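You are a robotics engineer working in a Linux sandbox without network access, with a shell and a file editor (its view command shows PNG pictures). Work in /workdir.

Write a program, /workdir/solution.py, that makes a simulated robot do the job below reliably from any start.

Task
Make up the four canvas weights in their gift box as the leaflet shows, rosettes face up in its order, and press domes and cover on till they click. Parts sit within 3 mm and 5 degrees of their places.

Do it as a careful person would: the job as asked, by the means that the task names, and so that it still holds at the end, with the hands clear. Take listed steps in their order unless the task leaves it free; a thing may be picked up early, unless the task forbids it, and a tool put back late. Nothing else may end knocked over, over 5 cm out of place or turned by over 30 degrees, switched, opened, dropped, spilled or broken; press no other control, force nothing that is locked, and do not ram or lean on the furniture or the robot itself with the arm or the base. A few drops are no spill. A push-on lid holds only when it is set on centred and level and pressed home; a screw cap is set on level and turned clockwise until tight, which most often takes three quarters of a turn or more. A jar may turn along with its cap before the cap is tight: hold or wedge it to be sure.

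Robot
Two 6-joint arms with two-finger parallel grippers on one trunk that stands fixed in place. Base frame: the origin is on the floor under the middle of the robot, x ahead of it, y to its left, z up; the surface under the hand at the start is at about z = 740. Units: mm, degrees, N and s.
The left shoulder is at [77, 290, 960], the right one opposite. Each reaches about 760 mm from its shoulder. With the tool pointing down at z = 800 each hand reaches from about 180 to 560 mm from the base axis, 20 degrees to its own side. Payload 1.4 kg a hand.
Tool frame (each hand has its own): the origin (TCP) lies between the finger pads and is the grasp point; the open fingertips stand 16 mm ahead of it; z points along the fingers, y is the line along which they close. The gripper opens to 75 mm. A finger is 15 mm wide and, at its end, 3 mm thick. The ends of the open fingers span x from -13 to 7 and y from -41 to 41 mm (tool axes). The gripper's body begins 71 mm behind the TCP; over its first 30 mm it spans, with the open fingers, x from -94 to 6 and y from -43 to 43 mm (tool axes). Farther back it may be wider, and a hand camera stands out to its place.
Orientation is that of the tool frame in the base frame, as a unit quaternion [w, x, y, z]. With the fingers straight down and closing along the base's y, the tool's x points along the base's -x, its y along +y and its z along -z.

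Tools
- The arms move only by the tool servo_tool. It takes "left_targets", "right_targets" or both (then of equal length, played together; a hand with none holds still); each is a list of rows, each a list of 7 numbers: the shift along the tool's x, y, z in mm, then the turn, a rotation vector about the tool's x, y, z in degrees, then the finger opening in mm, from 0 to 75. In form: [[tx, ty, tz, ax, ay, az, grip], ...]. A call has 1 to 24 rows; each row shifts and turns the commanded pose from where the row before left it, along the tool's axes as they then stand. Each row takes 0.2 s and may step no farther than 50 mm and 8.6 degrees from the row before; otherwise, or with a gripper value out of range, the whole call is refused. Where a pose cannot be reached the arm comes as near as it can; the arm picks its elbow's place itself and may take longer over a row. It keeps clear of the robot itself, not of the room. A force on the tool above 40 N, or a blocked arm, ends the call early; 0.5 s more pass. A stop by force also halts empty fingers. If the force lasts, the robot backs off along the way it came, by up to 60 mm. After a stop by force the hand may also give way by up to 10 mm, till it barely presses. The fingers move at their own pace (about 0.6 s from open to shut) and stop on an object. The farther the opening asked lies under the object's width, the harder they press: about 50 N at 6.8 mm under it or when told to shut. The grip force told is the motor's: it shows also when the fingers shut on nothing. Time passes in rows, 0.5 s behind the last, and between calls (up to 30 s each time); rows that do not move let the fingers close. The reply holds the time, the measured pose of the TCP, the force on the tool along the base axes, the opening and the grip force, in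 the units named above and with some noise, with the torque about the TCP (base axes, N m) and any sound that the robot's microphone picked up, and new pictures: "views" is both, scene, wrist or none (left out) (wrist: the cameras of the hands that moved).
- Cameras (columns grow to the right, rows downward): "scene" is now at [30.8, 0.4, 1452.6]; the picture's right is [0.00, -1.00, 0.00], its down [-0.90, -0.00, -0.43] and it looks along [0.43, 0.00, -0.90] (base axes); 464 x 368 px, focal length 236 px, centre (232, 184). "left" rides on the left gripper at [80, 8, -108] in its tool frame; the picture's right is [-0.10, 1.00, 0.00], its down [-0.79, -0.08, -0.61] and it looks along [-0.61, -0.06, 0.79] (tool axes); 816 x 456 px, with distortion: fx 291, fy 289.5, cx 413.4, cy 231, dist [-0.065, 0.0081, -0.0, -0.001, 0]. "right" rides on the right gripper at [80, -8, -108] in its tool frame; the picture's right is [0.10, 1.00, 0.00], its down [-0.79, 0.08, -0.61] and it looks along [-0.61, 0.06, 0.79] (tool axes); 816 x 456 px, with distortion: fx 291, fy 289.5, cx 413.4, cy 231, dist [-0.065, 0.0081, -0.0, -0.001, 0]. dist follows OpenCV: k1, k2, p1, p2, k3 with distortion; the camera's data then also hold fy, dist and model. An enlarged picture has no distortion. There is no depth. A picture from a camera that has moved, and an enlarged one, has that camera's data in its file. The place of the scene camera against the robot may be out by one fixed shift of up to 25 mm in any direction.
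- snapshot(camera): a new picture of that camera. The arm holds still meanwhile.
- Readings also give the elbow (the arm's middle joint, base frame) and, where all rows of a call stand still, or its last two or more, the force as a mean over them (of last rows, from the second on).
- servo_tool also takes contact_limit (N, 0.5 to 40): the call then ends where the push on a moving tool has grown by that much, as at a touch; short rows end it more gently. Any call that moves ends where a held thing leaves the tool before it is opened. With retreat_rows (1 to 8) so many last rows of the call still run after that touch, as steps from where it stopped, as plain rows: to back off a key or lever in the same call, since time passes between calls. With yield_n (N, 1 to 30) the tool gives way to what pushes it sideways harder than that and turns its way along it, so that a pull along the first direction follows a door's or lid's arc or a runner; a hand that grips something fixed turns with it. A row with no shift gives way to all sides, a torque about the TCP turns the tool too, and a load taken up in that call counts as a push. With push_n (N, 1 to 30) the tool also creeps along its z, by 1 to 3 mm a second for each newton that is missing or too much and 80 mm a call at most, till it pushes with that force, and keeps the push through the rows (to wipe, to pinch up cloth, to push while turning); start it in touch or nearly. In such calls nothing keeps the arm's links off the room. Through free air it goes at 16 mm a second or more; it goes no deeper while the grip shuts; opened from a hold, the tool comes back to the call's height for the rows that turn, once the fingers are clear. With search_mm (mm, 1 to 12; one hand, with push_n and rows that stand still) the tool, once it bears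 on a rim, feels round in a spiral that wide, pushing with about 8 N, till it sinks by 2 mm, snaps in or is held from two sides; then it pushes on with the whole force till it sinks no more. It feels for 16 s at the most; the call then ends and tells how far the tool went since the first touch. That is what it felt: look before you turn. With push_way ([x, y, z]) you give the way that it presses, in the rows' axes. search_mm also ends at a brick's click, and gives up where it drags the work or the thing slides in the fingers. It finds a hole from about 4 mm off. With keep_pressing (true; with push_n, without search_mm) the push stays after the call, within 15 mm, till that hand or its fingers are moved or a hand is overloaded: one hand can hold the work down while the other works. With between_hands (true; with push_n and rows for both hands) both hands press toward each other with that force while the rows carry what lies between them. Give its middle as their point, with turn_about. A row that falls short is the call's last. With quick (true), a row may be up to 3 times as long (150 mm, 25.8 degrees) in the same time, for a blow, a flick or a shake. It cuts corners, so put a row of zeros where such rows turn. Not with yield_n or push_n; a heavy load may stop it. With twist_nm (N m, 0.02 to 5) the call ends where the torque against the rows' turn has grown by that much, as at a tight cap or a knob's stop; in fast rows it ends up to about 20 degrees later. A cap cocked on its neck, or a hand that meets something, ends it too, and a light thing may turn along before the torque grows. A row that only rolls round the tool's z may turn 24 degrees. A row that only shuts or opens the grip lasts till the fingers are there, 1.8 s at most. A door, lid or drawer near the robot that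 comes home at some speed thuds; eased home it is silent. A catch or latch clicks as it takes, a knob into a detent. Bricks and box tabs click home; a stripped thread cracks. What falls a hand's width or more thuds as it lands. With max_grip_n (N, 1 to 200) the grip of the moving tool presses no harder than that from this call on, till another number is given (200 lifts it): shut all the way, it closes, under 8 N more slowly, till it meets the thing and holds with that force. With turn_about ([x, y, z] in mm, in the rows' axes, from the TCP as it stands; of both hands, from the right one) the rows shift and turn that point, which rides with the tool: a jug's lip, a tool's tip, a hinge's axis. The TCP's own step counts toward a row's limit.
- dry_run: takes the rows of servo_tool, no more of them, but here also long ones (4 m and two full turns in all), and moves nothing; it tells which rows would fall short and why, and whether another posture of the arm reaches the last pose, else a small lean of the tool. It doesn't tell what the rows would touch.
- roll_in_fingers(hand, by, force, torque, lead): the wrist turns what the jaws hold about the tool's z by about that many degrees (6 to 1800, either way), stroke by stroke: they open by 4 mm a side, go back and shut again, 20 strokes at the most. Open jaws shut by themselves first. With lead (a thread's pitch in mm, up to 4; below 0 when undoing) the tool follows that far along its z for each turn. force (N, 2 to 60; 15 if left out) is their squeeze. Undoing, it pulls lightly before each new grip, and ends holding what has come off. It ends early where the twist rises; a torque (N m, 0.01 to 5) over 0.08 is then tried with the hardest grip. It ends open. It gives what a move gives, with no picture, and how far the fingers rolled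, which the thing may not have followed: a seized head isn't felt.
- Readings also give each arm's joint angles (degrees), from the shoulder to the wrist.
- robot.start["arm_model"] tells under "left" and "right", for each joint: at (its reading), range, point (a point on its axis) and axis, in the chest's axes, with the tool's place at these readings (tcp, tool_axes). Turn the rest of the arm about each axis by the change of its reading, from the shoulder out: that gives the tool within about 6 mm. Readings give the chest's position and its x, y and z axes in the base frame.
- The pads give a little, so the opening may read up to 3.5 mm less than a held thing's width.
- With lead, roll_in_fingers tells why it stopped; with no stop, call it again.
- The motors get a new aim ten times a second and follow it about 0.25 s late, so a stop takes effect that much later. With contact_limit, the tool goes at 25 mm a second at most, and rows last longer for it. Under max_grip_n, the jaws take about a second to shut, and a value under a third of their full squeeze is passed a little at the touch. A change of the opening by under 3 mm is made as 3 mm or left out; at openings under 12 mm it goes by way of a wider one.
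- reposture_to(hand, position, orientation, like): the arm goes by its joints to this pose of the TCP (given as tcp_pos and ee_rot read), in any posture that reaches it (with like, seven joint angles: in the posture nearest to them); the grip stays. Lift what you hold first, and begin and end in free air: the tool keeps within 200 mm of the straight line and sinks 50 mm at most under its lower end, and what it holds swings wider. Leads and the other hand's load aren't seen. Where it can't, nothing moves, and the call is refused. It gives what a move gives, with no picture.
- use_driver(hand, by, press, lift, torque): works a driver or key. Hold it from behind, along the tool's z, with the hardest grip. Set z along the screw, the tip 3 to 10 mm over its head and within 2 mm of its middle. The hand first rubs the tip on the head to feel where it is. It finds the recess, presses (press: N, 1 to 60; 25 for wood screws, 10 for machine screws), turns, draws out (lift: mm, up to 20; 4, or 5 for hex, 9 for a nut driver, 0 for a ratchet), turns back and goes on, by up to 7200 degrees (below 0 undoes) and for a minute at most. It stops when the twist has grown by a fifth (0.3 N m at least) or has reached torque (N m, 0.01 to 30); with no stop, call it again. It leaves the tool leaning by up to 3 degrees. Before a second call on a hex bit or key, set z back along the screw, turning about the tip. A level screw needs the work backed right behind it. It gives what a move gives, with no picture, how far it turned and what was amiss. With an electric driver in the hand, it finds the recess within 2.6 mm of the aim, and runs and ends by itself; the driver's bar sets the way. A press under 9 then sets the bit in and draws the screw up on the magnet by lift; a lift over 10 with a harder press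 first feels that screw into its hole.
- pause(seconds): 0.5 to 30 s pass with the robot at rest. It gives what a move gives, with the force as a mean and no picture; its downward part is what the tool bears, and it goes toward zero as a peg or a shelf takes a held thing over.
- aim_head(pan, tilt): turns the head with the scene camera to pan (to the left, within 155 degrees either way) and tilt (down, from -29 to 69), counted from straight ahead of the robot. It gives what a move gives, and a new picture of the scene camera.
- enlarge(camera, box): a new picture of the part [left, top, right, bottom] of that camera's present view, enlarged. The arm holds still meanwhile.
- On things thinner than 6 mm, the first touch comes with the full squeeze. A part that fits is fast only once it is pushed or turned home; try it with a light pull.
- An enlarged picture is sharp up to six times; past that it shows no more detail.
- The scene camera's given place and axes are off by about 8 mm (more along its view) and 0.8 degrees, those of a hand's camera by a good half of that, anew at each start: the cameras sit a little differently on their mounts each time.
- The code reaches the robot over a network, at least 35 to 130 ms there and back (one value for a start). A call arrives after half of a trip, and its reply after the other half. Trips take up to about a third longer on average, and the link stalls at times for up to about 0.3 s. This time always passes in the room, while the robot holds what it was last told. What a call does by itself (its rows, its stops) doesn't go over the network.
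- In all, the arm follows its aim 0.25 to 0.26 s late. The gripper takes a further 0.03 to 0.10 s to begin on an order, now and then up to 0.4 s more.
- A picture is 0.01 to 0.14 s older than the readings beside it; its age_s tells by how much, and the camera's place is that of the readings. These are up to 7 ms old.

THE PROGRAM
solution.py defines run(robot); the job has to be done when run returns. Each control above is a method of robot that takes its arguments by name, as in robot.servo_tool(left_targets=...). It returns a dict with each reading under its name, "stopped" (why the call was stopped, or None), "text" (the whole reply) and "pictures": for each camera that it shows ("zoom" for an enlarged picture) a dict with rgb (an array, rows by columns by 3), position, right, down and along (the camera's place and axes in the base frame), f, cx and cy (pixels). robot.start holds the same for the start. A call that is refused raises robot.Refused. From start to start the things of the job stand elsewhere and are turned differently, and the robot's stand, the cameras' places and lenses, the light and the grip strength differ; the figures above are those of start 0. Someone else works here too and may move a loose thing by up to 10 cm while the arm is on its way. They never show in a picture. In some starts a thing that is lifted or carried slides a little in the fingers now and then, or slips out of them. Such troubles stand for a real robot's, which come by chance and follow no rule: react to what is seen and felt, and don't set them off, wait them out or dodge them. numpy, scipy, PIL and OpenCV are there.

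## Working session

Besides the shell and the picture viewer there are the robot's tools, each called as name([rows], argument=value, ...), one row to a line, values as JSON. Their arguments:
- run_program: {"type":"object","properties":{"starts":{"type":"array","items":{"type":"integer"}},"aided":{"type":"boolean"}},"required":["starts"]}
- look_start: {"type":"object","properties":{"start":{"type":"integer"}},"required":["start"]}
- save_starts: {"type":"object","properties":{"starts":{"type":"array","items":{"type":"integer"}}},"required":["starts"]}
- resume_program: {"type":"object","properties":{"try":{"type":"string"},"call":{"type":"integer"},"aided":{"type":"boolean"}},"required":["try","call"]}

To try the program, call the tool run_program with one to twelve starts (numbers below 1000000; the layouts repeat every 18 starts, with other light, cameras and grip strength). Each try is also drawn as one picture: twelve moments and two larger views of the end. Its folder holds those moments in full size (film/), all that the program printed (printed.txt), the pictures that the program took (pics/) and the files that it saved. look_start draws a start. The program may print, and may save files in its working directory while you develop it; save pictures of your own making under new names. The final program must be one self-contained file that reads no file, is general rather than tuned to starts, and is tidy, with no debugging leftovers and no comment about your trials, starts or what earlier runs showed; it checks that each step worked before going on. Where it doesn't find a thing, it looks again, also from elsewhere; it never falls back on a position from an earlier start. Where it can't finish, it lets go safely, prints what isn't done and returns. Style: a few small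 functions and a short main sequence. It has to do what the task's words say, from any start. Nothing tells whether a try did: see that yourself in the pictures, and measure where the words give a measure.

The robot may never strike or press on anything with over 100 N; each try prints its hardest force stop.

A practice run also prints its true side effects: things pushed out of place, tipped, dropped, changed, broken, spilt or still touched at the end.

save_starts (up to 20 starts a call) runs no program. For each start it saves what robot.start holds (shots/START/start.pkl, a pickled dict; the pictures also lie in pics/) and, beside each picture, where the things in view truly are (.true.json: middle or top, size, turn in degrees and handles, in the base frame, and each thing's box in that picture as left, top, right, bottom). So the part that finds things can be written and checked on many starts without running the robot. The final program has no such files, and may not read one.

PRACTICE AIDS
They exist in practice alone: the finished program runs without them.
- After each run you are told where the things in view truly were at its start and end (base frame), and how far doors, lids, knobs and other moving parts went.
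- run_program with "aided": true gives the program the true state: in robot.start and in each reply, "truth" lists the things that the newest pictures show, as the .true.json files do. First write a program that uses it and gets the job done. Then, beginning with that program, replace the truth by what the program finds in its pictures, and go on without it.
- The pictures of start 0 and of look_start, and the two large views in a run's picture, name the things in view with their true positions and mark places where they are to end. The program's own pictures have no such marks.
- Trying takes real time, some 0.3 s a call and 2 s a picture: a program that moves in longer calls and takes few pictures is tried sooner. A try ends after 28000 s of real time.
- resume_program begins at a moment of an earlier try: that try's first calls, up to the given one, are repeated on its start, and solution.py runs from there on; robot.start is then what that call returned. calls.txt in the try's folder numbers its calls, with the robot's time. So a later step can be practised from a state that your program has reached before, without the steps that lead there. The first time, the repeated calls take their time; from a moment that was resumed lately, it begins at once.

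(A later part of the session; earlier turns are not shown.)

```bash
cd /workdir && cat src/f_table.py src/g_job.py
```

```text
# ---------------------------------------------------------------- what lies on the table

# grip, leeway: height of the fingertips above the foot and how far it may be out; seat: height of the foot in the box;
# rim: how far above its seat the foot meets the part below it; floor: where the fingertips would meet that part;
# drop: height above that rim at which it is let go; proud, lean: how far it may seem to stand up and lean when it is in;
# least: lowest score that counts as a find.
Kind = namedtuple("Kind", "shape count radius height grip leeway seat rim floor drop proud lean least")
KINDS = {**dict.fromkeys(COLOURS, Kind(DISC, 1, 18.5, 6, 0.7, 0.7, 26, 4, 30, 1.8, 2.2, 4.5, 0.7)),
         "shell": Kind(SHELL, 4, 24, 20, 8.5, 1.5, 10, 6, 16, 1.8, 2, 4.5, 0.75),
         "dome": Kind(DOME, 4, 24, 18.5, 4.5, 1.2, 26, 4, 27, 1.8, 3, 4.5, 0.45),
         "slug": Kind(SLUG, 4, 15, 12, 8.2, 0.9, 14, 11, 30, -3, 4, 9, 0.25),
         "cover": Kind(COVER, 1, 30, COVER_SIZE[2], 45, 2, 8, 8, 16, 1, 6, 4.5, 0.38)}
Plan = namedtuple("Plan", "cost arm tilt azimuth")
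TILTS = (0, 10, -12, 20, -24, 28, 35, 41)
STAND = 14.0
GRIP = 20
CARRY = TABLE + 62


class Part:
    def __init__(self, name, T):
        self.name, self.kind, self.T = name, KINDS[name], T

    def askew(self):
        return lean_of(self.T) > 6

    def block(self):
        """The room that it takes: half its length and width, a rounding beyond these, and its height."""
        half, radius = (np.array(COVER_SIZE[:2]) / 2, 0) if self.name == "cover" else ((0, 0), self.kind.radius)
        return half, radius, self.kind.height


class Table:
    """Where the box, the leaflet and the loose parts are, what is in the box, and where a part was sought in vain."""

    def __init__(self, robot):
        self.robot = robot
        self.head = View(robot.aim_head(pan=0, tilt=60)["pictures"]["scene"])
        self.correction = np.eye(4)
        self.box = self.box_seen = self.leaflet = self.chart = None
        self.loose, self.placed, self.blanks = [], [], []

    def head_pictures(self):
        tiles = [np.array([x, y, TABLE]) + list(product((-165, 165), (-150, 150), (0, 20)))
                 for x in (310, 610) for y in (-405, -135, 135, 405)]
        return [self.robot.enlarge(camera="scene", box=self.head.frame(tile))["pictures"]["zoom"] for tile in tiles]

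    def head_view(self):
        """The head camera's picture of the box and what is above it, its pose set right by the box."""
        corners = apply(self.box_seen, list(product((-130, 130), (-42, 42), (0, 85))))
        picture = self.robot.enlarge(camera="scene", box=self.head.frame(corners))["pictures"]["zoom"]
        return View(picture, self.box @ inv(self.box_seen))

    def register_head(self):
        """Learns where exactly the head camera sees the box, while nothing hides it."""
        self.box_seen = inv(self.correction) @ self.box
        poses = self.box @ variations((9, 9, 0, 0, 0, 2), (1, 1, 1, 1, 1, 0.5))
        T, support = match(self.head_view(), self.assembly(), poses, (5, 5, 2, 0.1, 0.1, 1), count=1)
        note(head=support, by=twist(inv(self.box) @ T))  #D
        self.box_seen = self.box_seen @ inv(self.box) @ T

    def head_chart(self, pictures):
        return Map([View(picture, self.correction) for picture in pictures], (150, -550), (790, 550))

    def assembly(self):
        """The box with all that is in it, as one shape."""
        return joined([(BOX, np.eye(4))] + [(part.kind.shape, part.T) for part in self.placed])

    def track_box(self, view, others=()):
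        """Brings the box's pose up to date from a view in which it lies near where it was."""
        shape, spread = self.assembly(), (3, 3, 2, 0.4, 0.4, 1)
        T, support = match(view, shape, self.box @ variations((4, 4, 3, 0, 0, 1), 1), spread, others, count=2)
        if support < 0.6:
            poses = T @ variations((12, 12, 3.6, 0, 0, 4), (1.2, 1.2, 1.2, 1, 1, 1))
            T, support = match(view, shape, poses, spread, others, 1.2)
        note(box=support, moved=(T - self.box)[:3, 3])  #D
        if support < 0.45:
            raise Trouble("the box is not where it was")
        self.box = T

    def track_shell(self, view, pocket, others):
        """Measures where the shell stands in its pocket, in which it has some play."""
        shell = self.shell_in(pocket)
        if shell:
            others = [*others, *((part.kind.shape, self.box @ part.T) for part in self.placed if part is not shell)]
            T, support = fit(view, SHELL, self.box @ shell.T, (1, 1, 0.2, 0.2, 0.2, 0.01), others, (1.2, 0.8, 0.5))
            shift = (inv(self.box) @ T)[:2, 3] - (pocket, 0)
            note(shell=shift, s=support)  #D
            if support > 0.55 and norm(shift) < 2.5:
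                shell.T[:2, 3] = shift + (pocket, 0)

    def find_leaflet(self, chart):
        score, yaws = chart.votes(LEAFLET, 0, np.arange(-30, 31, 2), 2)
        found = chart.peaks(score * (chart.ground[..., 0] > self.box[0, 3] + 60), 0.3, 0, yaws)
        self.leaflet = found[0][1] if found else None

    def off_leaflet(self, chart):
        if self.leaflet is None:
            return chart.free
        x, y, _ = chart.local(self.leaflet)
        return chart.free * ((x < -5) | (abs(y) > 225 + x / 3))

    def find_parts(self, chart, names=KINDS):
        """The missing parts that the chart shows outside the box."""
        x, y, _ = chart.local(self.box)
        vacant, found = self.off_leaflet(chart) * ((abs(x) > 118) | (abs(y) > 30)), []
        for name in filter(self.missing, names):
            z, yaws = STAND * (name in COLOURS), None
            if name == "cover":
                chart.field *= cv2.erode(vacant, np.ones((15, 15)))[..., None]
                score, yaws = chart.votes(COVER, 0, np.arange(0, 180, 3), 2)
            else:
                score = find_round(chart, name, z) * vacant
                for part in self.loose + found:
                    score *= np.hypot(*chart.local(part.T)[:2]) > part.kind.radius + 10
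            found += [Part(name, T) for _, T in chart.peaks(score, KINDS[name].least, z, yaws)[:self.missing(name)]]
        return found

    def clearance(self, points, without=()):
        """How far these points keep from the things on the table."""
        blocks = [(self.box, (118, 30), 0, 16)]
        blocks += [(self.box @ part.T, *part.block()) for part in self.placed if part not in without]
        blocks += [(part.T, *part.block()) for part in self.loose if part not in without]
        gaps = []
        for T, half, radius, top in blocks:
            X = apply(inv(T), points)
            gaps.append(np.maximum(norm(np.maximum(abs(X[:, :2]) - half, 0), axis=1) - radius, 2 * (X[:, 2] - top) + 8).min())
        if self.leaflet is not None:
            x, y, z = apply(inv(self.leaflet), points).T
            gaps.append(np.maximum(0.4 * z - x, abs(y) - 225).min() - 5)
        return min(gaps, default=99)

    def cost(self, arm, goal, opening, without=()):
        """How awkward it is for the arm to come down to goal with its fingers so wide."""
        points = apply(goal, hand_points(opening))
        gap = self.clearance(points, without)
        if gap < 3 or points[-18:, 2].min() < TABLE + 15:
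            return np.inf
        cost = arm.strain(goal) + 0.5 * max(0, 14 - gap)
        return cost if cost == np.inf or arm.strain(raised(goal, CARRY + 5 - goal[2, 3])) < np.inf else np.inf

    def opening(self, kind, foot):
        return min(75, 2 * kind.radius + (9 if self.on_box(foot) else 18))

    def grip_at(self, arm, tilt, kind, T, without=()):
        """The easiest way for an arm at this tilt to have its fingers round a part at T; if it leans, they close across the lean."""
        foot = T[:3, 3]
        hosts = [part for part in self.placed if norm((self.box @ part.T)[:2, 3] - foot[:2]) < 15]
        bearing = azimuth_of(foot - arm.pivots[0])
        rolls = (-108, *range(-90, 91, 15), 108)
        if lean_of(T) > 6:
            rolls = [(azimuth_of(T[:3, 2]) - bearing + turn + 180) % 360 - 180 for turn in (-15, 0, 15, 165, 180, 195)]
        cost, roll = min((self.cost(arm, hand_pose(foot + UP * kind.grip, bearing + roll, tilt), self.opening(kind, foot),
                                    [*without, *hosts]), roll) for roll in rolls)
        return Plan(cost, arm, tilt, bearing + roll)

    def on_box(self, point):
        return (abs(apply(inv(self.box), point)[:2]) < (125, 40)).all()

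    def plan(self, arms, part, foot=None, relay=np.inf):
        """The easiest grip of a part with which it can be carried to foot. One that takes it part of the way costs relay more."""
        best = Plan(np.inf, None, 0, 0)
        for tilt, arm in product(TILTS, arms):
            if best.cost < 0.1 * abs(tilt):
                break
            plan = self.grip_at(arm, tilt, part.kind, part.T, [part])
            cost = plan.cost + 0.1 * abs(tilt)
            if cost < best.cost and foot is not None:
                cost += min(relay, self.grip_at(arm, tilt, part.kind, pose(foot), [part]).cost)
            if cost < best.cost:
                best = plan._replace(cost=cost)
        return best

    def access(self, arms, part):
        """The easiest way to bring a hand over a part in the box; the hand that is there already is preferred."""
        arms = sorted(arms, key=lambda arm: norm(arm.tip[:3, 3] - self.box[:3, 3]))
        plan = self.plan(arms[:1], part)
        if plan.cost > 6:
            other = self.plan(arms[1:], part)
            plan = other if other.cost + 6 < plan.cost else plan
        if plan.arm is None:
            raise Trouble("the box is out of reach")
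        return plan

    def free_spots(self):
        """Bare places on the table, nearest to the box first."""
        bare = self.chart.share("grey", 0, 45, 0)
        spots = [np.array([x, y, TABLE]) for x, y in product(range(240, 541, 30), range(-240, 241, 30))]
        spots = [spot for spot in spots if sample(bare, self.chart.project(spot)[None, None]) > 0.95 and self.clearance(spot[None]) > 50]
        return sorted(spots, key=lambda spot: norm(spot - self.box[:3, 3]))

    def seat(self, name, pocket):
        """Where a part belongs, in the frame of the box: in the pocket, or on the shell that stands in it."""
        shell = self.shell_in(pocket)
        return pose((*(shell.T[:2, 3] if shell else (pocket, 0)), KINDS[name].seat))

    def cover_seat(self):
        return self.box @ pose(UP * KINDS["cover"].seat)

    def over_seat(self, name, pocket):
        """Where the foot of a part first meets its seat."""
        return (self.box @ self.seat(name, pocket))[:3, 3] + UP * KINDS[name].rim

    def shell_in(self, pocket):
        return next((part for part in self.placed if part.name == "shell" and abs(part.T[0, 3] - pocket) < 10), None)

    def lying(self, name):
        return [part for part in self.loose if part.name == name]

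    def missing(self, name):
        """How many parts of this name are neither known to lie loose nor in their places."""
        return max(0, KINDS[name].count - sum(part.name == name for part in self.loose + self.placed))

# ---------------------------------------------------------------- getting ready

def box_on_chart(chart, shape, before=np.eye(4)):
    """The box's pose on a chart of the head camera, the same way round as before."""
    box = find_box(chart)
    if box is None:
        raise Trouble("the box is not in sight")
    box = box @ pose(turn=UP * 180 * (box[:3, 0] @ before[:3, 0] < 0))
    poses = box @ variations((24, 24, 30, 0, 0, 2), (1.5, 1.5, 10, 1, 1, 1))
    return match(chart, shape, poses, (10, 10, 15, 0.5, 0.5, 2), step=2, count=1, reaches=(3, 2, 2, 2))[0]


def colour_order(chart, box):
    """The colours of the dots in the pockets, which are those of the leaflet's rosettes."""
    shares = [{colour: chart.tinted(colour, apply(box, circle(7, 10, x)[:, :3])) for colour in COLOURS} for x in POCKETS]
    return max(permutations(COLOURS), key=lambda order: sum(share[colour] for share, colour in zip(shares, order)))


def box_by_dots(view, box, order):
    """The box's pose from its coloured dots, in a view that may be some degrees out."""
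    chart = Map([view], box[:2, 3] - 190, box[:2, 3] + 190)
    dots, pixels = [], []
    for colour, x in zip(order, POCKETS):
        for _, T in chart.peaks(chart.share(colour, 0, 12, 10) * (chart.share("navy", 17, 26, 12) > 0.4), 0.55, 10)[:1]:
            dots.append((x, 0, 10))
            pixels.append(view.project(T[:3, 3]))
    if len(dots) < 3:
        return None

    def misses(x):
        return np.r_[(view.project(apply(box @ pose(x[:3], x[3:]), dots)) - pixels).ravel() / 3, x / (15, 15, 15, 2.5, 2.5, 2.5)]
    x = least_squares(misses, np.zeros(6), loss="soft_l1").x
    return box @ pose(x[:3], x[3:])


def lookout(arm, table, point, roll, tilt):
    """A pose well above the table from which the hand's camera faces the point, or None."""
    azimuth = azimuth_of(point - arm.pivots[0]) + roll
    for distance in (230, 280, 330):
        T = hand_pose((0, 0, 0), azimuth, tilt)
        T[:3, 3] = point + 35 * heading(azimuth) - apply(T, CAMERA + distance * np.array([-0.61, 0, 0.79]))
        T[2, 3] = max(T[2, 3], TABLE + 75)
        if arm.strain(T) < 6 and table.clearance(apply(T, hand_points(75))) > 30:
            return T
    return None


def calibrate(arm, table, order, trust):
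    """Looks at the box from several sides to learn the errors of the arm's readings."""
    sights, fingers = [], False
    for roll, tilt in ((0, 10), (45, 0), (25, 25), (-25, 25), (-45, 0), (0, -10), (20, 5), (-20, 5)):
        goal = lookout(arm, table, table.box[:3, 3], roll, tilt)
        if goal is None or fingers and len(sights) > 5:
            continue
        arm.travel(goal, TABLE + 75)
        fingers = fingers or arm.find_fingers()
        view = arm.look(apply(table.box, list(product((-160, 160), (-70, 70), (0, 16)))))
        arm.white = view.table_colour() if arm.white is None else arm.white
        box = box_by_dots(view, table.box, order) if fingers else None
        if box is None:
            continue
        poses = box @ variations((3, 3, 9, 4, 0, 0), (1.5, 1.5, 1.5, 2, 1, 1))
        box, support = match(view, BOX, poses, (20, 20, 20, 4, 4, 4), step=1.5, reaches=(3, 2, 1.5, 1, 0.7, 0.5))
        note(sup=support); show(view, [(BOX, box)], "cal")  #D
        if support > 0.6:
            sights.append((arm.q, inv(arm.tip) @ box))
            table.box = arm.calibrate(sights, table.box, trust)
    note(arm.side, off=arm.offsets, stand=twist(arm.stand), mount=twist(arm.mount), end=True)  #D
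    return len(sights) > 2


def locate(table, arm, part, reach):
    """Measures a loose part that lies within reach of where it is thought to be. False if it is not there."""
    shape, others = part.kind.shape, [(table.assembly(), table.box)]
    if part.name == "cover":
        view = arm.look(apply(part.T, COVER_BLOCK))
        poses = part.T @ variations((reach, reach, 3, 0, 0, reach / 3), (1, 1, 1, 1, 1, 0.5))
        part.T, support = match(view, shape, poses, (3, 3, 2, 0.5, 0.3, 1))
        note(sup=support, end=True); show(view, [(COVER, part.T)], "cover")  #D
        return support > 0.42
    view = arm.look(around(part.T[:3, 3], part.kind.radius + reach + 8))
    lean, T, support = 3 if part.askew() else 0.3, part.T, 0
    for drop in (0, STAND / 2, STAND) if part.name in COLOURS and reach > 5 else (0,):
        if support < 0.75:
            poses = raised(part.T, -drop) @ variations((reach, reach, min(reach, 4), 0, 0, 0), 1)
            T, support = best_of([(T, support), match(view, shape, poses, (3, 3, 1.5, lean, lean, 0.01), others)])
    looks = likeness(view, part.name, T)
    note(loc=(T - part.T)[:3, 3], z=T[2, 3] - TABLE, sup=support, looks=looks); show(view, [(shape, T)], part.name, others)  #D
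    if support + 0.2 * looks > 0.65:
        part.T = T if part.askew() else level(T)
    return support + 0.2 * looks > 0.65


class Job:
    def __init__(self, robot):
        self.arms = [Arm(robot, side) for side in ("left", "right")]
        self.table = Table(robot)
        self.order = self.load = self.heard = None

    def use(self, arm):
        """Takes every other arm out of the way."""
        for other in self.arms:
            if other is not arm:
                other.park()
        return arm

    def get_ready(self):
        """Finds the box, reads its order of colours, calibrates the arms and maps the table."""
        table = self.table
        self.use(None)
        chart = table.head_chart(table.head_pictures())
        seen = box_on_chart(chart, BOX)
        for _ in range(4):
            self.order = colour_order(chart, seen)
            note(self.order, seen[:3, 3], end=True)  #D
            table.box = level(seen, TABLE)
            table.find_leaflet(chart)
            arms = sorted(self.arms, key=lambda arm: norm(arm.pivots[0, :2] - seen[:2, 3]))
            done = all(calibrate(self.use(arm), table, self.order, trust) for arm, trust in zip(arms, (30, 0.5)))
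            self.use(None)
            pictures = table.head_pictures()
            chart = table.head_chart(pictures)
            before, seen = seen, box_on_chart(chart, BOX, seen)
            if done and norm(apply(seen, BOX.points) - apply(before, BOX.points), axis=1).max() < 3:
                table.correction = level(table.box) @ inv(level(seen))
                return self.map_table(table.head_chart(pictures))
        raise Trouble("the hands' cameras do not make out the box")

    def map_table(self, chart):
        table = self.table
        table.chart, table.loose = chart, []
        table.find_leaflet(chart)
        table.loose = [part for part in table.find_parts(chart) if sum(norm(part.T[:2, 3] - blank) < 20 for blank in table.blanks) < 2]
        table.register_head()
        note("map", " ".join("%s%d,%d" % (p.name[:2], *p.T[:2, 3]) for p in table.loose), end=True)  #D

    def survey(self):
        """Maps the table anew with the arms out of the way."""
        table = self.table
        self.use(None)
        chart = table.head_chart(table.head_pictures())
        seen = box_on_chart(chart, table.assembly(), table.box)
        note(BOX=(seen - table.box)[:3, 3])  #D
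        if norm(apply(seen, BOX.points) - apply(table.box, BOX.points), axis=1).max() > 5:
            table.box = level(seen, TABLE)
        self.map_table(chart)

    def search(self, name):
        """The loose parts of this name. If none is known, the hands' cameras look over the table for one."""
        table = self.table
        for arm, (x, y) in product(self.arms, ((330, 20), (300, 300), (560, 350), (580, 60))):
            point = np.array([x, y * arm.sign, TABLE])
            goal = None if table.lying(name) else lookout(arm, table, point, 0, 10)
            if goal is not None:
                self.use(arm).travel(goal, TABLE + 75)
                chart = Map([arm.look()], point[:2] - 220, point[:2] + 220)
                table.loose += [part for part in table.find_parts(chart, [name])
                                if locate(table, arm, part, 12) and not table.on_box(part.T[:3, 3])]
                note("SEARCH", " ".join("%s%d,%d" % (p.name[:2], *p.T[:2, 3]) for p in table.lying(name)), end=True)  #D
        if not table.lying(name):
            raise Trouble(f"no {name} part is in sight")
        return table.lying(name)

    def find_again(self, arm, part, reach):
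        """Measures a loose part anew."""
        if not locate(self.table, arm, part, reach):
            self.table.blanks.append(part.T[:2, 3])
            raise Trouble(f"the {part.name} part is not where it was")

    def free_hands(self):
        """Opens fingers that have shut on nothing or lost their part. False while a part is carried."""
        if self.load and self.load.in_fingers():
            return False
        self.load = None
        for arm in self.arms:
            if arm.opening == 0:
                arm.release()
        return True

    def persist(self, step, *details):
        """Repeats a step until it reports that its part is home. After trouble it takes stock as soon as the hands are free."""
        trouble, self.heard = None, self.snaps()
        for _ in range(14):
            try:
                if self.free_hands() and trouble:
                    self.survey()
                    trouble = None
                if step(self, *details):
                    return
            except (Trouble, self.table.robot.Refused) as error:
                note("TROUBLE", error, end=True)  #D
                trouble = error
                for arm in self.arms:
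                    arm.shunned.append(arm.tip)
        raise Trouble(trouble or "a part does not get into its place")

    def snaps(self):
        return sum(arm.snaps for arm in self.arms)

    def lift(self, arm, part, holder):
        """Shuts the fingers on a part and lifts it a little."""
        arm.grip(0, GRIP)
        note(w=arm.width, end=True)  #D
        load = holder(arm, part)
        load.check()
        self.load = load
        self.table.loose.remove(part)
        arm.glide(raised(arm.tip, 15), step=5)
        load.check()

    def let_go(self):
        arm, self.load = self.load.arm, None
        arm.release()
```

```bash
cd /workdir && cat src/h_load.py src/i_round.py src/j_cover.py src/k_main.py
```

```text
# ---------------------------------------------------------------- holding and pressing

class Load:
    """A round part between the fingers; held is its pose in the frame of the fingertips."""

    def __init__(self, arm, part):
        self.arm, self.part, self.tries = arm, part, 0
        T = inv(arm.tip) @ part.T
        self.held = pose(T[:3, 3] * (1, 0, 1), (0, np.degrees(np.arctan2(T[0, 2], T[2, 2])), 0))

    @property
    def T(self):
        return self.arm.tip @ self.held

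    @property
    def tilt(self):
        """The tilt of the hand at which the part is level."""
        return np.degrees(np.arctan2(self.held[2, 0], -self.held[2, 2]))

    def hand(self, T):
        """The pose of the fingertips that puts the part at T."""
        return T @ inv(self.held)

    def overhang(self):
        """How far the fingertips reach below the part's foot."""
        return -apply(inv(self.held), [(-6, 0, 0), (6, 0, 0)])[:, 2].min()

    def shapes(self):
        return [(self.part.kind.shape, self.T)]

    def in_fingers(self):
        return abs(self.arm.width + 1 - 2 * self.part.kind.radius) < 3.5

    def check(self):
        if not self.in_fingers():
            raise Trouble(f"the {self.part.name} part is not in the fingers")

    def measure(self, view=None):
        """Measures how the part sits between the fingers."""
        self.check()
        shape = self.part.kind.shape
        view = view or self.arm.look(around(self.T[:3, 3], 40, 10, 25))
        best = (self.T, 0.0)
        for reach in ((3, 1, 4, 0, 6, 0), (14, 0, 14, 0, 42, 0)):
            if best[1] < 0.7:
                poses = self.T @ variations(reach, (1, 1, 1, 1, 3, 1))
                best = best_of([best, match(view, shape, poses, (2, 0.4, 2, 0.4, 3, 0.01), count=5)])
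        note(held=twist(inv(self.T) @ best[0])[[0, 1, 2, 4]], sup=best[1])  #D
        if best[1] < 0.4:
            show(view, [(shape, best[0])], "lost")  #D
            raise Trouble(f"the {self.part.name} part cannot be made out in the fingers")
        self.held = inv(self.arm.tip) @ best[0]


def touch(arm, goal):
    """Sets the fingertips lightly on something."""
    arm.grip(12)
    arm.settle(raised(goal, 6), (1.5, 2.5))
    arm.lean_on([raised(goal, 3), goal, goal], 4)


def rub(arm, goal, way):
    """Slides what lies under the fingertips along this way."""
    touch(arm, goal)
    arm.lean_on([pose(way * share) @ goal for share in (0.3, 0.6, 0.9, 1.2, 1.4, 1.4)], 4)
    note("rub", way, arm.tip[:3, 3] - goal[:3, 3], arm.force, end=True)  #D
    arm.rise(20)


def press_home(arm, goal):
    """Presses on a part harder and harder until it clicks."""
    snaps = arm.snaps
    touch(arm, goal)
    for force in range(8, 33, 3):
        if arm.snaps == snaps:
            arm.lean_on([goal] * 3, force)
            note(force, arm.force[2])  #D
    note(arm.tip[:3, 3] - goal[:3, 3], end=True)  #D
    arm.lean_on([goal] * 2, 2)
    arm.glide(raised(goal, 25), step=8)
    return arm.snaps > snaps


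# ---------------------------------------------------------------- shells, slugs, discs and domes

def install(job, name, pocket):
    """One go at getting a round part into its place. True once it is seen to sit there."""
    table = job.table
    if not job.load and table.missing(name):
        if confirm(job, name, pocket):
            table.placed.append(Part(name, table.seat(name, pocket)))
            return True
        if table.missing(name):
            job.survey()
    if not job.load:
        fetch(job, name, pocket)
    deliver(job, pocket)


def fetch(job, name, pocket):
    """Picks up a part of this name: one that has gone astray on the box, else the one that lies toward the pocket."""
    table, goal = job.table, job.table.over_seat(name, pocket)
    parts = sorted(job.search(name), key=lambda part: part.T[1, 3])
    parts = [part for part in parts if table.on_box(part.T[:3, 3])] or parts
    rank = sum(table.over_seat(name, x)[1] < goal[1] for x in POCKETS if x > pocket)
    part = parts[min(rank, len(parts) - 1)]
    plan = table.plan(job.arms, part, goal, relay=15)
    note("==", name, pocket, plan.arm and plan.arm.side, plan.cost, plan.tilt, int(plan.azimuth), end=True)  #D
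    if plan.arm is None:
        raise Trouble(f"the {name} part is out of reach")
    pick(job, plan, part)


def pick(job, plan, part):
    """Grips a part and lifts it."""
    table, arm, kind = job.table, job.use(plan.arm), part.kind

    def hand(height):
        return hand_pose(part.T[:3, 3] + UP * height, plan.azimuth, plan.tilt)
    on_box = table.on_box(part.T[:3, 3])
    floor = table.box[2, 3] + kind.floor if on_box else TABLE
    grip = max(kind.grip, floor + 0.5 + 5.5 * np.sin(np.radians(abs(plan.tilt))) - part.T[2, 3])
    arm.opening = table.opening(kind, part.T[:3, 3])
    arm.travel(hand(kind.height + 20), CARRY)
    job.find_again(arm, part, 5 if on_box else 18)
    arm.settle(hand(kind.height + 6), (3, 3))
    for _ in range(3):
        arm.settle(hand(grip), (1.5, kind.leeway))
        job.find_again(arm, part, 3)
        miss = (arm.tip - hand(grip))[:3, 3]
        if norm(miss[:2]) < 2.5 and abs(miss[2]) < kind.leeway + 0.4:
            break
    if norm(miss[:2]) > 4 or abs(miss[2]) > kind.leeway + 1.2:
        raise Trouble(f"the fingers do not get round the {part.name} part")
    note(miss=miss)  #D
    job.lift(arm, part, Load)
    job.load.measure()


def deliver(job, pocket):
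    """Lets the carried part into its seat, or sets it down where it can be gripped better."""
    load, table = job.load, job.table
    part, kind, arm = load.part, load.part.kind, job.use(load.arm)
    plan = table.grip_at(arm, load.tilt, kind, pose(table.over_seat(part.name, pocket)))
    load.tries += 1
    if plan.cost > 15 or load.tries > 2 or load.overhang() > 4:
        return set_down(job, table.over_seat(part.name, pocket))

    def place(height):
        """The pose of the part at this height over the rim of its seat, or as low as the fingertips allow."""
        lowest = kind.floor + 1 + load.overhang() - kind.seat - kind.rim
        return pose(table.over_seat(part.name, pocket) + UP * max(height, lowest), UP * plan.azimuth)
    arm.travel(load.hand(place(18)), CARRY)
    for attempt in range(9):
        view = arm.look(around(place(0)[:3, 3], 50, 15, 25))
        load.measure(view)
        table.track_box(view, load.shapes())
        table.track_shell(view, pocket, load.shapes())
        miss = (load.T - place(kind.drop))[:3, 3]
        note(miss=miss, end=True); show(view, load.shapes() + [(table.assembly(), table.box)], "lower")  #D
        if norm(miss[:2]) < 0.8 + 0.1 * attempt and miss[2] < 0.6 + 0.2 * attempt:
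            return job.let_go()
        centred = norm(miss[:2]) < 2 and miss[2] < 7
        if not arm.settle(load.hand(place(kind.drop if centred else 1.8)), (0.7, 0.8), [load.held[:3, 3]]):
            note("BLOCKED")  #D
            arm.rise(7)
    raise Trouble(f"the {part.name} part does not come to rest over its seat")


def set_down(job, goal=None):
    """Puts the carried part on a bare place from which it can be brought to goal."""
    load, table, options = job.load, job.table, []
    tilt = np.clip(load.tilt, min(TILTS), max(TILTS))
    for spot in table.free_spots():
        plan = table.grip_at(load.arm, tilt, load.part.kind, pose(spot))
        if plan.cost < np.inf:
            onward = 0 if goal is None else table.plan(job.arms, Part(load.part.name, pose(spot)), goal).cost
            options.append((plan.cost + min(onward, 50), *spot, plan.azimuth))
        if options and (min(options)[0] < 2 or len(options) > 10):
            break
    if not options:
        raise Trouble(f"there is no room to set the {load.part.name} part down")
    _, *spot, azimuth = min(options)
    note("== down", np.array(spot), min(options)[0], end=True)  #D
    hand = hand_pose(spot, azimuth, tilt)
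    hand[:3, 3] += spot - (hand @ load.held)[:3, 3]
    lowest = apply(hand, [*apply(load.held, load.part.kind.shape.points), (-6, 0, 0), (6, 0, 0)])[:, 2].min()
    hand = raised(hand, TABLE + 1 - lowest)
    load.arm.travel(raised(hand, 12), CARRY)
    load.arm.settle(hand, (3, 1.2))
    load.check()
    table.loose.append(Part(load.part.name, pose(spot)))
    job.let_go()


def confirm(job, name, pocket):
    """Sees to it that a part lying at its seat sits home in it. False if there is none, or if it has to be gripped anew."""
    table, kind = job.table, KINDS[name]
    plan = table.access(job.arms, Part(name, pose(table.over_seat(name, pocket))))
    arm = job.use(plan.arm)

    def hand(T, height=0):
        return hand_pose(apply(T, UP * kind.height) + UP * height, plan.azimuth, plan.tilt)
    for attempt in range(3):
        arm.opening = 75
        above = hand(table.box @ table.seat(name, pocket), 24)
        arm.travel(above, above[2, 3] if norm(arm.tip[:2, 3] - above[:2, 3]) < 20 else CARRY)
        T = inspect(table, arm, name, pocket)
        if T is None:
            return False
        seat = table.box @ table.seat(name, pocket)
        astray = inv(seat) @ T
        if name == "dome" and job.snaps() > job.heard:
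            return True
        way = heading(azimuth_of((seat - T)[:3, 3]))
        if norm(astray[:2, 3]) < 2.5 and astray[2, 3] < kind.proud and lean_of(astray) < kind.lean:
            if name != "dome" or press_home(arm, hand(T)):
                return True
        elif attempt == 2 or norm(astray[:2, 3]) > 6:
            break
        elif name == "slug" and attempt == 1:
            press_home(arm, pose(-7 * way) @ hand(T, 1))
        else:
            rub(arm, pose(-19 * way * (name == "shell")) @ hand(T), way * (3 + norm(astray[:2, 3])))
    table.loose.append(Part(name, T))
    return False


def inspect(table, arm, name, pocket):
    """The pose of the part that lies in or by this seat, or None."""
    view = arm.look(around(table.over_seat(name, pocket), 50, 15, 25))
    table.track_box(view, [(KINDS[name].shape, table.box @ table.seat(name, pocket))])
    return part_at_seat(view, name, table.box @ table.seat(name, pocket), [(table.assembly(), table.box)])


def part_at_seat(view, name, seat, others):
    """The pose of a part of this name that the view shows in the seat, else caught on its rim, else near it; or None."""
    shape, rim, spread = KINDS[name].shape, KINDS[name].rim, (2, 2, 2, 4, 4, 0.01)
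    above = raised(seat, 0.75 * rim)
    caught = above @ variations((8, 8, 0.6 * rim, 12, 12, 0), (1, 1, 0.2 * rim, 6, 6, 1))
    if name == "slug":
        shape, spread = SLUG_FACE, (0.7, 0.7, 0.5, 3, 3, 0.01)
        caught = np.array([seat @ pose(11 * UP, 19 * heading(azimuth)) @ pose(-6 * UP) for azimuth in range(0, 360, 5)])
    best = (0.0, None)
    for poses, step, doubt, enough in ((seat @ variations((1, 1, 0, 0, 0, 0), 1), 1, 0, 2), (caught, 1, 0.07, 1.75),
                                       (above @ variations((18, 18, 6, 32, 32, 0), (1.5, 1.5, 2, 8, 8, 1)), 1.5, 0.14, 1.45)):
        if best[0] > enough:
            break
        T, support = match(view, shape, poses, spread, others, step, 6 if doubt else 1)
        looks = likeness(view, name, T)
        note("RES", twist(inv(seat) @ T)[:5], support, looks)  #D
        if support + looks - doubt > best[0] and support > 0.45 and looks > 0.5:
            best = (support + looks - doubt, T)
    note(end=True); show(view, [(shape, seat if best[1] is None else best[1]), others[0]], "res")  #D
    return best[1]


# ---------------------------------------------------------------- the cover

COVER_CARRY = 54


class CoverLoad(Load):
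    """The cover between the fingers. If they lean sideways, it keeps its pose unless it turns square to them."""

    def __init__(self, arm, part):
        super().__init__(arm, part)
        self.square, self.held = self.held, inv(arm.tip) @ part.T

    def in_fingers(self):
        return 56 < self.arm.width < 70

    def measure(self, views, search=False):
        self.check()
        if self.arm.width < 60.5 and abs(self.held[1, 2]) > 0.08:
            self.held = self.square
        best = fit(views, COVER, self.T, (2, 1, 1, 1, 1, 0.5), reaches=(2, 1.5, 1, 0.7, 0.5))
        if search or best[1] < 0.5:
            poses = self.T @ variations((14, 2, 6, 0, 5, 0), (1, 2, 1.5, 1, 0.5, 1))
            best = best_of([best, match(views, COVER, poses, (2, 1, 2, 1, 1, 0.5))])
        note(held=twist(inv(self.T) @ best[0]), sup=best[1]); [show(view, [(COVER, best[0])], "held") for view in views]  #D
        if best[1] < 0.35:
            raise Trouble("the cover cannot be made out in the fingers")
        self.held = inv(self.arm.tip) @ best[0]


def cover_grips():
    """(awkwardness, pose of the fingertips on the cover) for grips across it, easiest first."""
    grips = []
    for along, tilt, side in product((0, -20, 20, -40, 40), (0, 10, -10, 20, -20, 30), (0, 7, -7, 14, -14, 20, -20)):
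        drop = 30 * abs(np.sin(np.radians(side)))
        reach = drop + 18 - 0.45 * abs(side)
        middle = -np.tan(np.radians(side)) * (reach + drop) / 2
        grip = pose((along, 0, COVER_SIZE[2]), (side, 0, 0)) @ pose((0, middle, -reach), (0, 180 - tilt, 0))
        grips.append((abs(along) / 15 + abs(tilt) / 10 + (side / 7) ** 2, grip))
    return sorted(grips, key=lambda grip: grip[0])


def cover_way(arm, cover, grip, goal):
    """(cost, turn) of the easier way round in which the cover, held by this grip, is brought down to goal."""
    def cost(T):
        return arm.strain(T @ grip) + arm.strain(raised(T, COVER_CARRY) @ grip) + 0.02 * abs(azimuth_of((inv(cover) @ T)[:3, 0]))
    return min((cost(goal @ pose(turn=UP * turn)), turn) for turn in (0, 180))


def plan_cover(job, part):
    """(cost, arm, the cover's pose either way round, grip) of the easiest way to carry the cover to the box."""
    best = (np.inf, None, None, None)
    for (awkward, grip), arm, turn in product(cover_grips(), job.arms, (0, 180)):
        if awkward > best[0]:
            break
        T = part.T @ pose(turn=UP * turn)
        cost = awkward + job.table.cost(arm, T @ grip, 75, [part])
        if cost < best[0]:
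            best = min(best, (cost + cover_way(arm, T, grip, job.table.cover_seat())[0], arm, T, grip), key=lambda plan: plan[0])
    return best


def close_box(job):
    """One go at getting the cover on. True once it is seen on the box and has clicked."""
    if not job.load and job.table.missing("cover"):
        if confirm_cover(job):
            return True
        if job.table.missing("cover"):
            job.survey()
    if not job.load:
        fetch_cover(job)
    deliver_cover(job)


def fetch_cover(job):
    """Grips the cover and lifts it."""
    table, part = job.table, job.search("cover")[0]
    cost, arm, T, grip = plan_cover(job, part)
    note("== cover", arm and arm.side, cost, arm and twist(grip), end=True)  #D
    if arm is None:
        raise Trouble("the cover is out of reach")
    job.use(None)
    table.register_head()
    part.T, arm.opening, above = T, 75, T @ grip @ pose(-50 * UP)
    arm.travel(above, max(above[2, 3], TABLE + 75))
    job.find_again(arm, part, 12)
    for back, within in ((30, (1.5, 3)), (0, (1.5, 2))):
        arm.settle(part.T @ grip @ pose(-back * UP), within)
        job.find_again(arm, part, 3)
    miss = twist(inv(part.T @ grip) @ arm.tip)
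    note(miss=miss)  #D
    if (abs(miss[:3]) > (15, 5, 5)).any():
        raise Trouble("the fingers do not get round the cover")
    job.lift(arm, part, CoverLoad)


def deliver_cover(job):
    """Lowers the cover over the domes and onto the box, and lets go."""
    load, table = job.load, job.table
    arm = job.use(load.arm)
    cost, turn = cover_way(arm, load.part.T, inv(load.held), table.cover_seat())
    load.tries += 1
    if cost == np.inf or load.tries > 1:
        return put_back(job)

    def place(height):
        return table.cover_seat() @ pose(UP * height, UP * turn)

    def lower(height, within):
        """Brings the cover to this height over its seat, and tells how far its ends are then seen to be off."""
        arm.settle(load.hand(place(height)), (within, 1.5), apply(load.held, COVER_ENDS))
        view = arm.look(apply(load.T, COVER_BLOCK))
        if height > 40:
            table.track_box(view)
        load.measure([view, arm.masked(table.head_view(), FINGER_PARTS + BODY_PARTS)], search=height > 40)
        note("rel", height, twist(inv(place(0)) @ load.T), arm.force, end=True)  #D
        return apply(load.T, COVER_ENDS) - apply(place(height), COVER_ENDS)

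    def centre(height, within):
        return any(norm(lower(height, within)[:, :2], axis=1).max() < within + 0.4 * attempt for attempt in range(1, 5))
    above = load.hand(place(COVER_CARRY))
    arm.travel(above, above[2, 3])
    if centre(46, 2):
        arm.settle(load.hand(place(30)), (1.5, 2.5), apply(load.held, COVER_ENDS))
        for _ in range(3):
            if centre(12, 0.8) and lower(1, 1)[:, 2].max() < 3.5 or job.snaps() > job.heard:
                return job.let_go()
    raise Trouble("the cover does not go down on the box")


def put_back(job):
    """Returns the cover to where it was picked up."""
    load, arm = job.load, job.load.arm
    above = load.hand(raised(load.part.T, COVER_CARRY + 8))
    arm.travel(above, above[2, 3])
    arm.settle(load.hand(raised(load.part.T, 1)), (2, 1.5))
    load.check()
    job.table.loose.append(load.part)
    job.let_go()


def confirm_cover(job):
    """Presses home a cover that sits on the box. False if there is none, or if it has to be gripped anew."""
    table = job.table
    for along in (0, -70, 70):
        plan = table.access(job.arms, Part("cover", table.cover_seat() @ pose((along, 0, 0))))
        arm = job.use(plan.arm)

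        def hand(height):
            return hand_pose(apply(table.cover_seat(), (along, 0, COVER_SIZE[2] + height)), plan.azimuth, plan.tilt)
        arm.opening = 75
        arm.travel(hand(40), hand(40)[2, 3])
        T = cover_on_box(table, arm)
        if T is None:
            return False
        if job.snaps() > job.heard:
            return True
        miss = apply(T, COVER_ENDS) - apply(table.cover_seat(), COVER_ENDS)
        if norm(miss[:, :2], axis=1).max() > 3.5 or miss[:, 2].max() > KINDS["cover"].proud:
            break
        if press_home(arm, hand(1)):
            return True
    table.loose.append(Part("cover", T))
    return False


def cover_on_box(table, arm):
    """The pose of a cover that lies on the box, or None."""
    view, best = arm.look(apply(table.cover_seat(), COVER_BLOCK)), (None, 0.45)
    table.track_box(view)
    for height, reach, step, doubt in ((1, (0,) * 6, 1, 0), (4, (8, 8, 6, 8, 2, 2), (2, 1.5, 2, 4, 1, 1), 0.04),
                                       (20, (24, 24, 18, 0, 8, 8), (4, 3, 6, 1, 4, 2), 0.08)):
        if best[1] < 0.7:
            poses = raised(table.cover_seat(), height) @ variations(reach, step)
            T, support = match(view, COVER, poses, (3, 3, 3, 4, 2, 1), step=np.max(step) / 2, reaches=(2.5, 1.5, 1, 0.7, 0.5))
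            note("RES", twist(inv(table.cover_seat()) @ T), support)  #D
            best = best_of([best, (T, support - doubt)])
    note(end=True); show(view, [(COVER, table.cover_seat() if best[0] is None else best[0])], "onbox")  #D
    return best[0]


# ---------------------------------------------------------------- the job

def finish(job):
    """Sets down what is still in the fingers and takes the hands away."""
    for _ in range(2):
        try:
            if job.load and job.load.in_fingers():
                (put_back if job.load.part.name == "cover" else set_down)(job)
            return job.use(None)
        except (Trouble, job.table.robot.Refused) as trouble:
            print("While clearing the hands:", trouble)


def run(robot):
    robot = Counted(robot)  #D
    job, stages = Job(robot), ["shells", "slugs", "discs", "domes", "cover"]
    try:
        job.get_ready()
        checkpoint(job, "ready")  #D
        for names in (["shell"] * 4, ["slug"] * 4, job.order, ["dome"] * 4):
            for name, pocket in zip(names, POCKETS):
                job.persist(install, name, pocket)
            checkpoint(job, stages[0])  #D
            stages.pop(0)
        job.persist(close_box)
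        print("The box is made up and closed.")
    except (Trouble, robot.Refused) as trouble:
        print(f"Not done: {', '.join(stages)} ({trouble}).")
    finish(job)
```

```bash
cd /workdir && cat xdev.py exp25.py exp24.py st.sh lg2.sh; ls
```

```text
import pickle
np.set_printoptions(precision=1,suppress=True,linewidth=200)
NSAVE=[0];DEV={};LINE=[];LOG=open('log.txt','a') if __name__!='dv' else None
TRACE=open('trace.txt','a') if LOG else None
def fmt(v):
    if isinstance(v,np.ndarray): return '['+' '.join('%.1f'%x for x in v.ravel())+']'
    if isinstance(v,(float,np.floating)): return '%.2f'%v
    return str(v)[:150]
def note(*a,end=False,**k):
    LINE.extend([fmt(x) for x in a]+['%s=%s'%(n,fmt(v)) for n,v in k.items()])
    if end:
        if LOG: LOG.write('%d| '%NSAVE[0]+' '.join(LINE)+'\n');LOG.flush()
        else: print(' '.join(LINE))
        LINE.clear()
def show(view,items,name,others=()):
    im=cv2.cvtColor(view.image.clip(0,255).astype(np.uint8),cv2.COLOR_RGB2BGR);NSAVE[0]+=1
    if not LOG: return
    pickle.dump(dict(view={k:v for k,v in view.__dict__.items() if k not in('image','free')},rgb=cv2.imencode('.jpg',im,[1,96])[1],free=cv2.imencode('.png',view.free.astype(np.uint8))[1],T=[T for _,T in items],others=[T for _,T in others]),open('v%03d_%s.pkl'%(NSAVE[0],name),'wb'))
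    for k,(shape,T) in enumerate(items):
        _,u,_=outline(view,shape,T,[o for j,o in enumerate(items) if j!=k]+list(others))
        for q in u: cv2.circle(im,(int(q[0]*16),int(q[1]*16)),10,[(0,255,0),(0,255,255),(255,255,0)][k%3],-1,cv2.LINE_AA,4)
    cv2.imwrite('v%03d_%s.jpg'%(NSAVE[0],name),im)
def loadview(f):
    d=pickle.load(open(f,'rb'));v=View.__new__(View);v.__dict__.update(d['view']);v.image=cv2.imdecode(d['rgb'],1)[...,::-1].astype(np.float32);v.free=cv2.imdecode(d['free'],0).astype(np.float32);return v,d['T'],d['others']
def extra(r): return {q[:25]:v for q,v in r.items() if not q.startswith(('left_','right_','chest','head','arm_model')) and 'joints allow' not in q and q not in('text','truth','pictures','time') and v is not None}
class Counted:
    def __init__(s,robot,n=0): s.r=robot;s.n=n;s.start=robot.start;s.Refused=robot.Refused
    def __getattr__(s,k):
        def f(**a):
            s.n+=1;r=getattr(s.r,k)(**a)
            for h in ('left','right'):
                if a.get('hand')==h: a[h+'_targets']=[[-1]*7]
                if h+'_targets' in a: TRACE.write('%d v%d %s rows%d g%.0f %s F%s w%.1f gf%.0f q%s %s\n'%(s.n,NSAVE[0],h[0],len(a[h+'_targets']),a[h+'_targets'][-1][6],r[h+'_tcp_pos'],r[h+'_force'],r[h+'_grip_width'],r[h+'_gripper_force'],r[h+'_joint angles'],extra(r) or ''));TRACE.flush()
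            return r
        return f
def checkpoint(job,label=''):
    t=job.table;n=t.robot.n
    d=dict(n=n,arms=[{k:v for k,v in a.__dict__.items() if k not in('robot','reply')} for a in job.arms],order=job.order,head=t.head.__dict__,
      table={k:v for k,v in t.__dict__.items() if k not in('robot','head','chart','loose','placed')},loose=[(p.name,p.T) for p in t.loose],placed=[(p.name,p.T) for p in t.placed])
    pickle.dump(d,open('ck%04d_%s.pkl'%(n,label),'wb'))
def restore(robot,f):
    d=pickle.load(open(f,'rb'));robot=Counted(robot,d['n']);job=Job.__new__(Job);job.arms=[];job.order=d['order'];job.robot=robot;job.load=None;job.heard=0
    for s in d['arms']: a=Arm.__new__(Arm);a.__dict__.update(s);a.robot=robot;a.snaps=0;a.shunned=[];a.reply=robot.start;a.first_read=s['first_read'] if 'first_read' in s else inv(s['lens_to_tool']);job.arms.append(a)
    t=job.table=Table.__new__(Table);t.__dict__.update(d['table']);t.robot=robot;t.head=View.__new__(View);t.head.__dict__.update(d['head']);t.chart=None;t.blanks=[]
    t.loose=[Part(*p) for p in d['loose']];t.placed=[Part(*p) for p in d['placed']];return job
def run(robot):
    robot.start['pictures'].update(left=None,right=None);a=Arm(robot,'left');Arm(robot,'right').park();a.travel(hand_pose((360,200,820),0,0),820)
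    rows=[];c=a.command
    for p in ((330,100,750),(280,60,750),(230,40,750),(200,30,750),(180,30,750),(260,60,750),(200,0,750)):
        T=hand_pose(p,-50,0)@inv(TIP);rows.append([*map(float,twist(inv(c)@T)),75.]);c=T
    r=robot.dry_run(left_targets=rows);print(r['text'][:1500]);print({k:v for k,v in r.items() if k!='text'})
CK='/workdir/runs/035_start36/ck0257_shells.pkl'
def run(robot):
    job=restore(robot,CK);table=job.table;arm=job.arms[0];arm.take(robot.start);arm.anchor(arm.read)
    job.arms[1].take(robot.start)
    table.loose=[p for p in table.loose if p.name!='slug']
    for x in (-84,-28): table.placed.append(Part('slug',table.seat('slug',x)))
    for pocket in (84,28):
        plan=table.access(job.arms,Part('slug',pose(table.over_seat('slug',pocket))));arm=job.use(plan.arm)
        for attempt in range(4):
            arm.opening=75
            def hand(p): return hand_pose(p,plan.azimuth,plan.tilt)
            seat=table.box@table.seat('slug',pocket);A=hand(apply(seat,UP*36));arm.travel(A,A[2,3])
            T=inspect(table,arm,'slug',pocket);seat=table.box@table.seat('slug',pocket)
            if T is None or lean_of(inv(seat)@T)<9 or attempt==3: break
            out=-heading(azimuth_of(T[:3,2]))
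            goal=hand(apply(seat,UP*19)+6*out)
            touch(arm,goal);note('touch',arm.tip[:3,3]-goal[:3,3],arm.force,out*10)
            top=(3,4.5,6)[attempt]
            for a in (0,top/2,top,top/2,0):
                arm.lean_on([goal]*2,6,a*out);d=arm.tip[:3,3]-goal[:3,3];note('a',a,np.array([d@out,d[2]]),np.array([-arm.force@out,arm.force[2]]))
                if d[2]<-4: break
            note(end=True);arm.lean_on([goal]*2,2);arm.glide(raised(goal,25),step=8)
#!/bin/bash
# per-run summary
for d in runs/$1_start*; do echo "--- $d $(tail -1 $d/printed.txt | cut -c1-150)"; grep -oE "TROUBLE.*|BLOCKED|REFUSED.*|SEARCH|rub |heard=[a-z]*|== down|== cover|stopped=.{0,60}" $d/log.txt | sort | uniq -c | tr -s ' ' | tr '\n' ';'; echo; done
#!/bin/bash
# lg2.sh run pattern before after [width]
grep -m1 -B$3 -A$4 -E "$2" runs/$1/log.txt | sed 's/crept=[0-9.]* //g; s/stopped in row [0-9]* (\w* hand)//g; s/the commanded pose is now the measured one//g' | cut -c1-${5:-260}
build.sh
dv.py
exp1.py
exp10.py
exp11.py
exp12.py
exp13.py
exp14.py
exp15.py
exp16.py
exp17.py
exp18.py
exp19.py
exp2.py
exp20.py
exp21.py
exp23.py
exp24.py
exp25.py
exp3.py
exp4.py
exp5.py
exp6.py
exp7.py
exp8.py
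exp9.py
kin.py
lg.sh
lg2.sh
lib0.py
m_box.py
m_c.py
m_cal.py
m_cal2.py
m_cov.py
m_cplan.py
m_ctrav.py
m_det.py
m_dome.py
m_dome2.py
m_false.py
m_fin.py
m_fing.py
m_fr.py
m_ins.py
m_map.py
m_ms.py
m_ms2.py
m_o.py
m_ov.py
m_pas.py
m_plan.py
m_r2.py
m_raw.py
m_reach.py
m_res.py
m_round.py
m_servo.py
m_servo2.py
m_slip.py
m_slug.py
m_wr.py
m_z.py
mont.py
pics
runs
shots
solution.py
src
src_035
st.sh
start0
tmp
vis0.py
xdev.py
```

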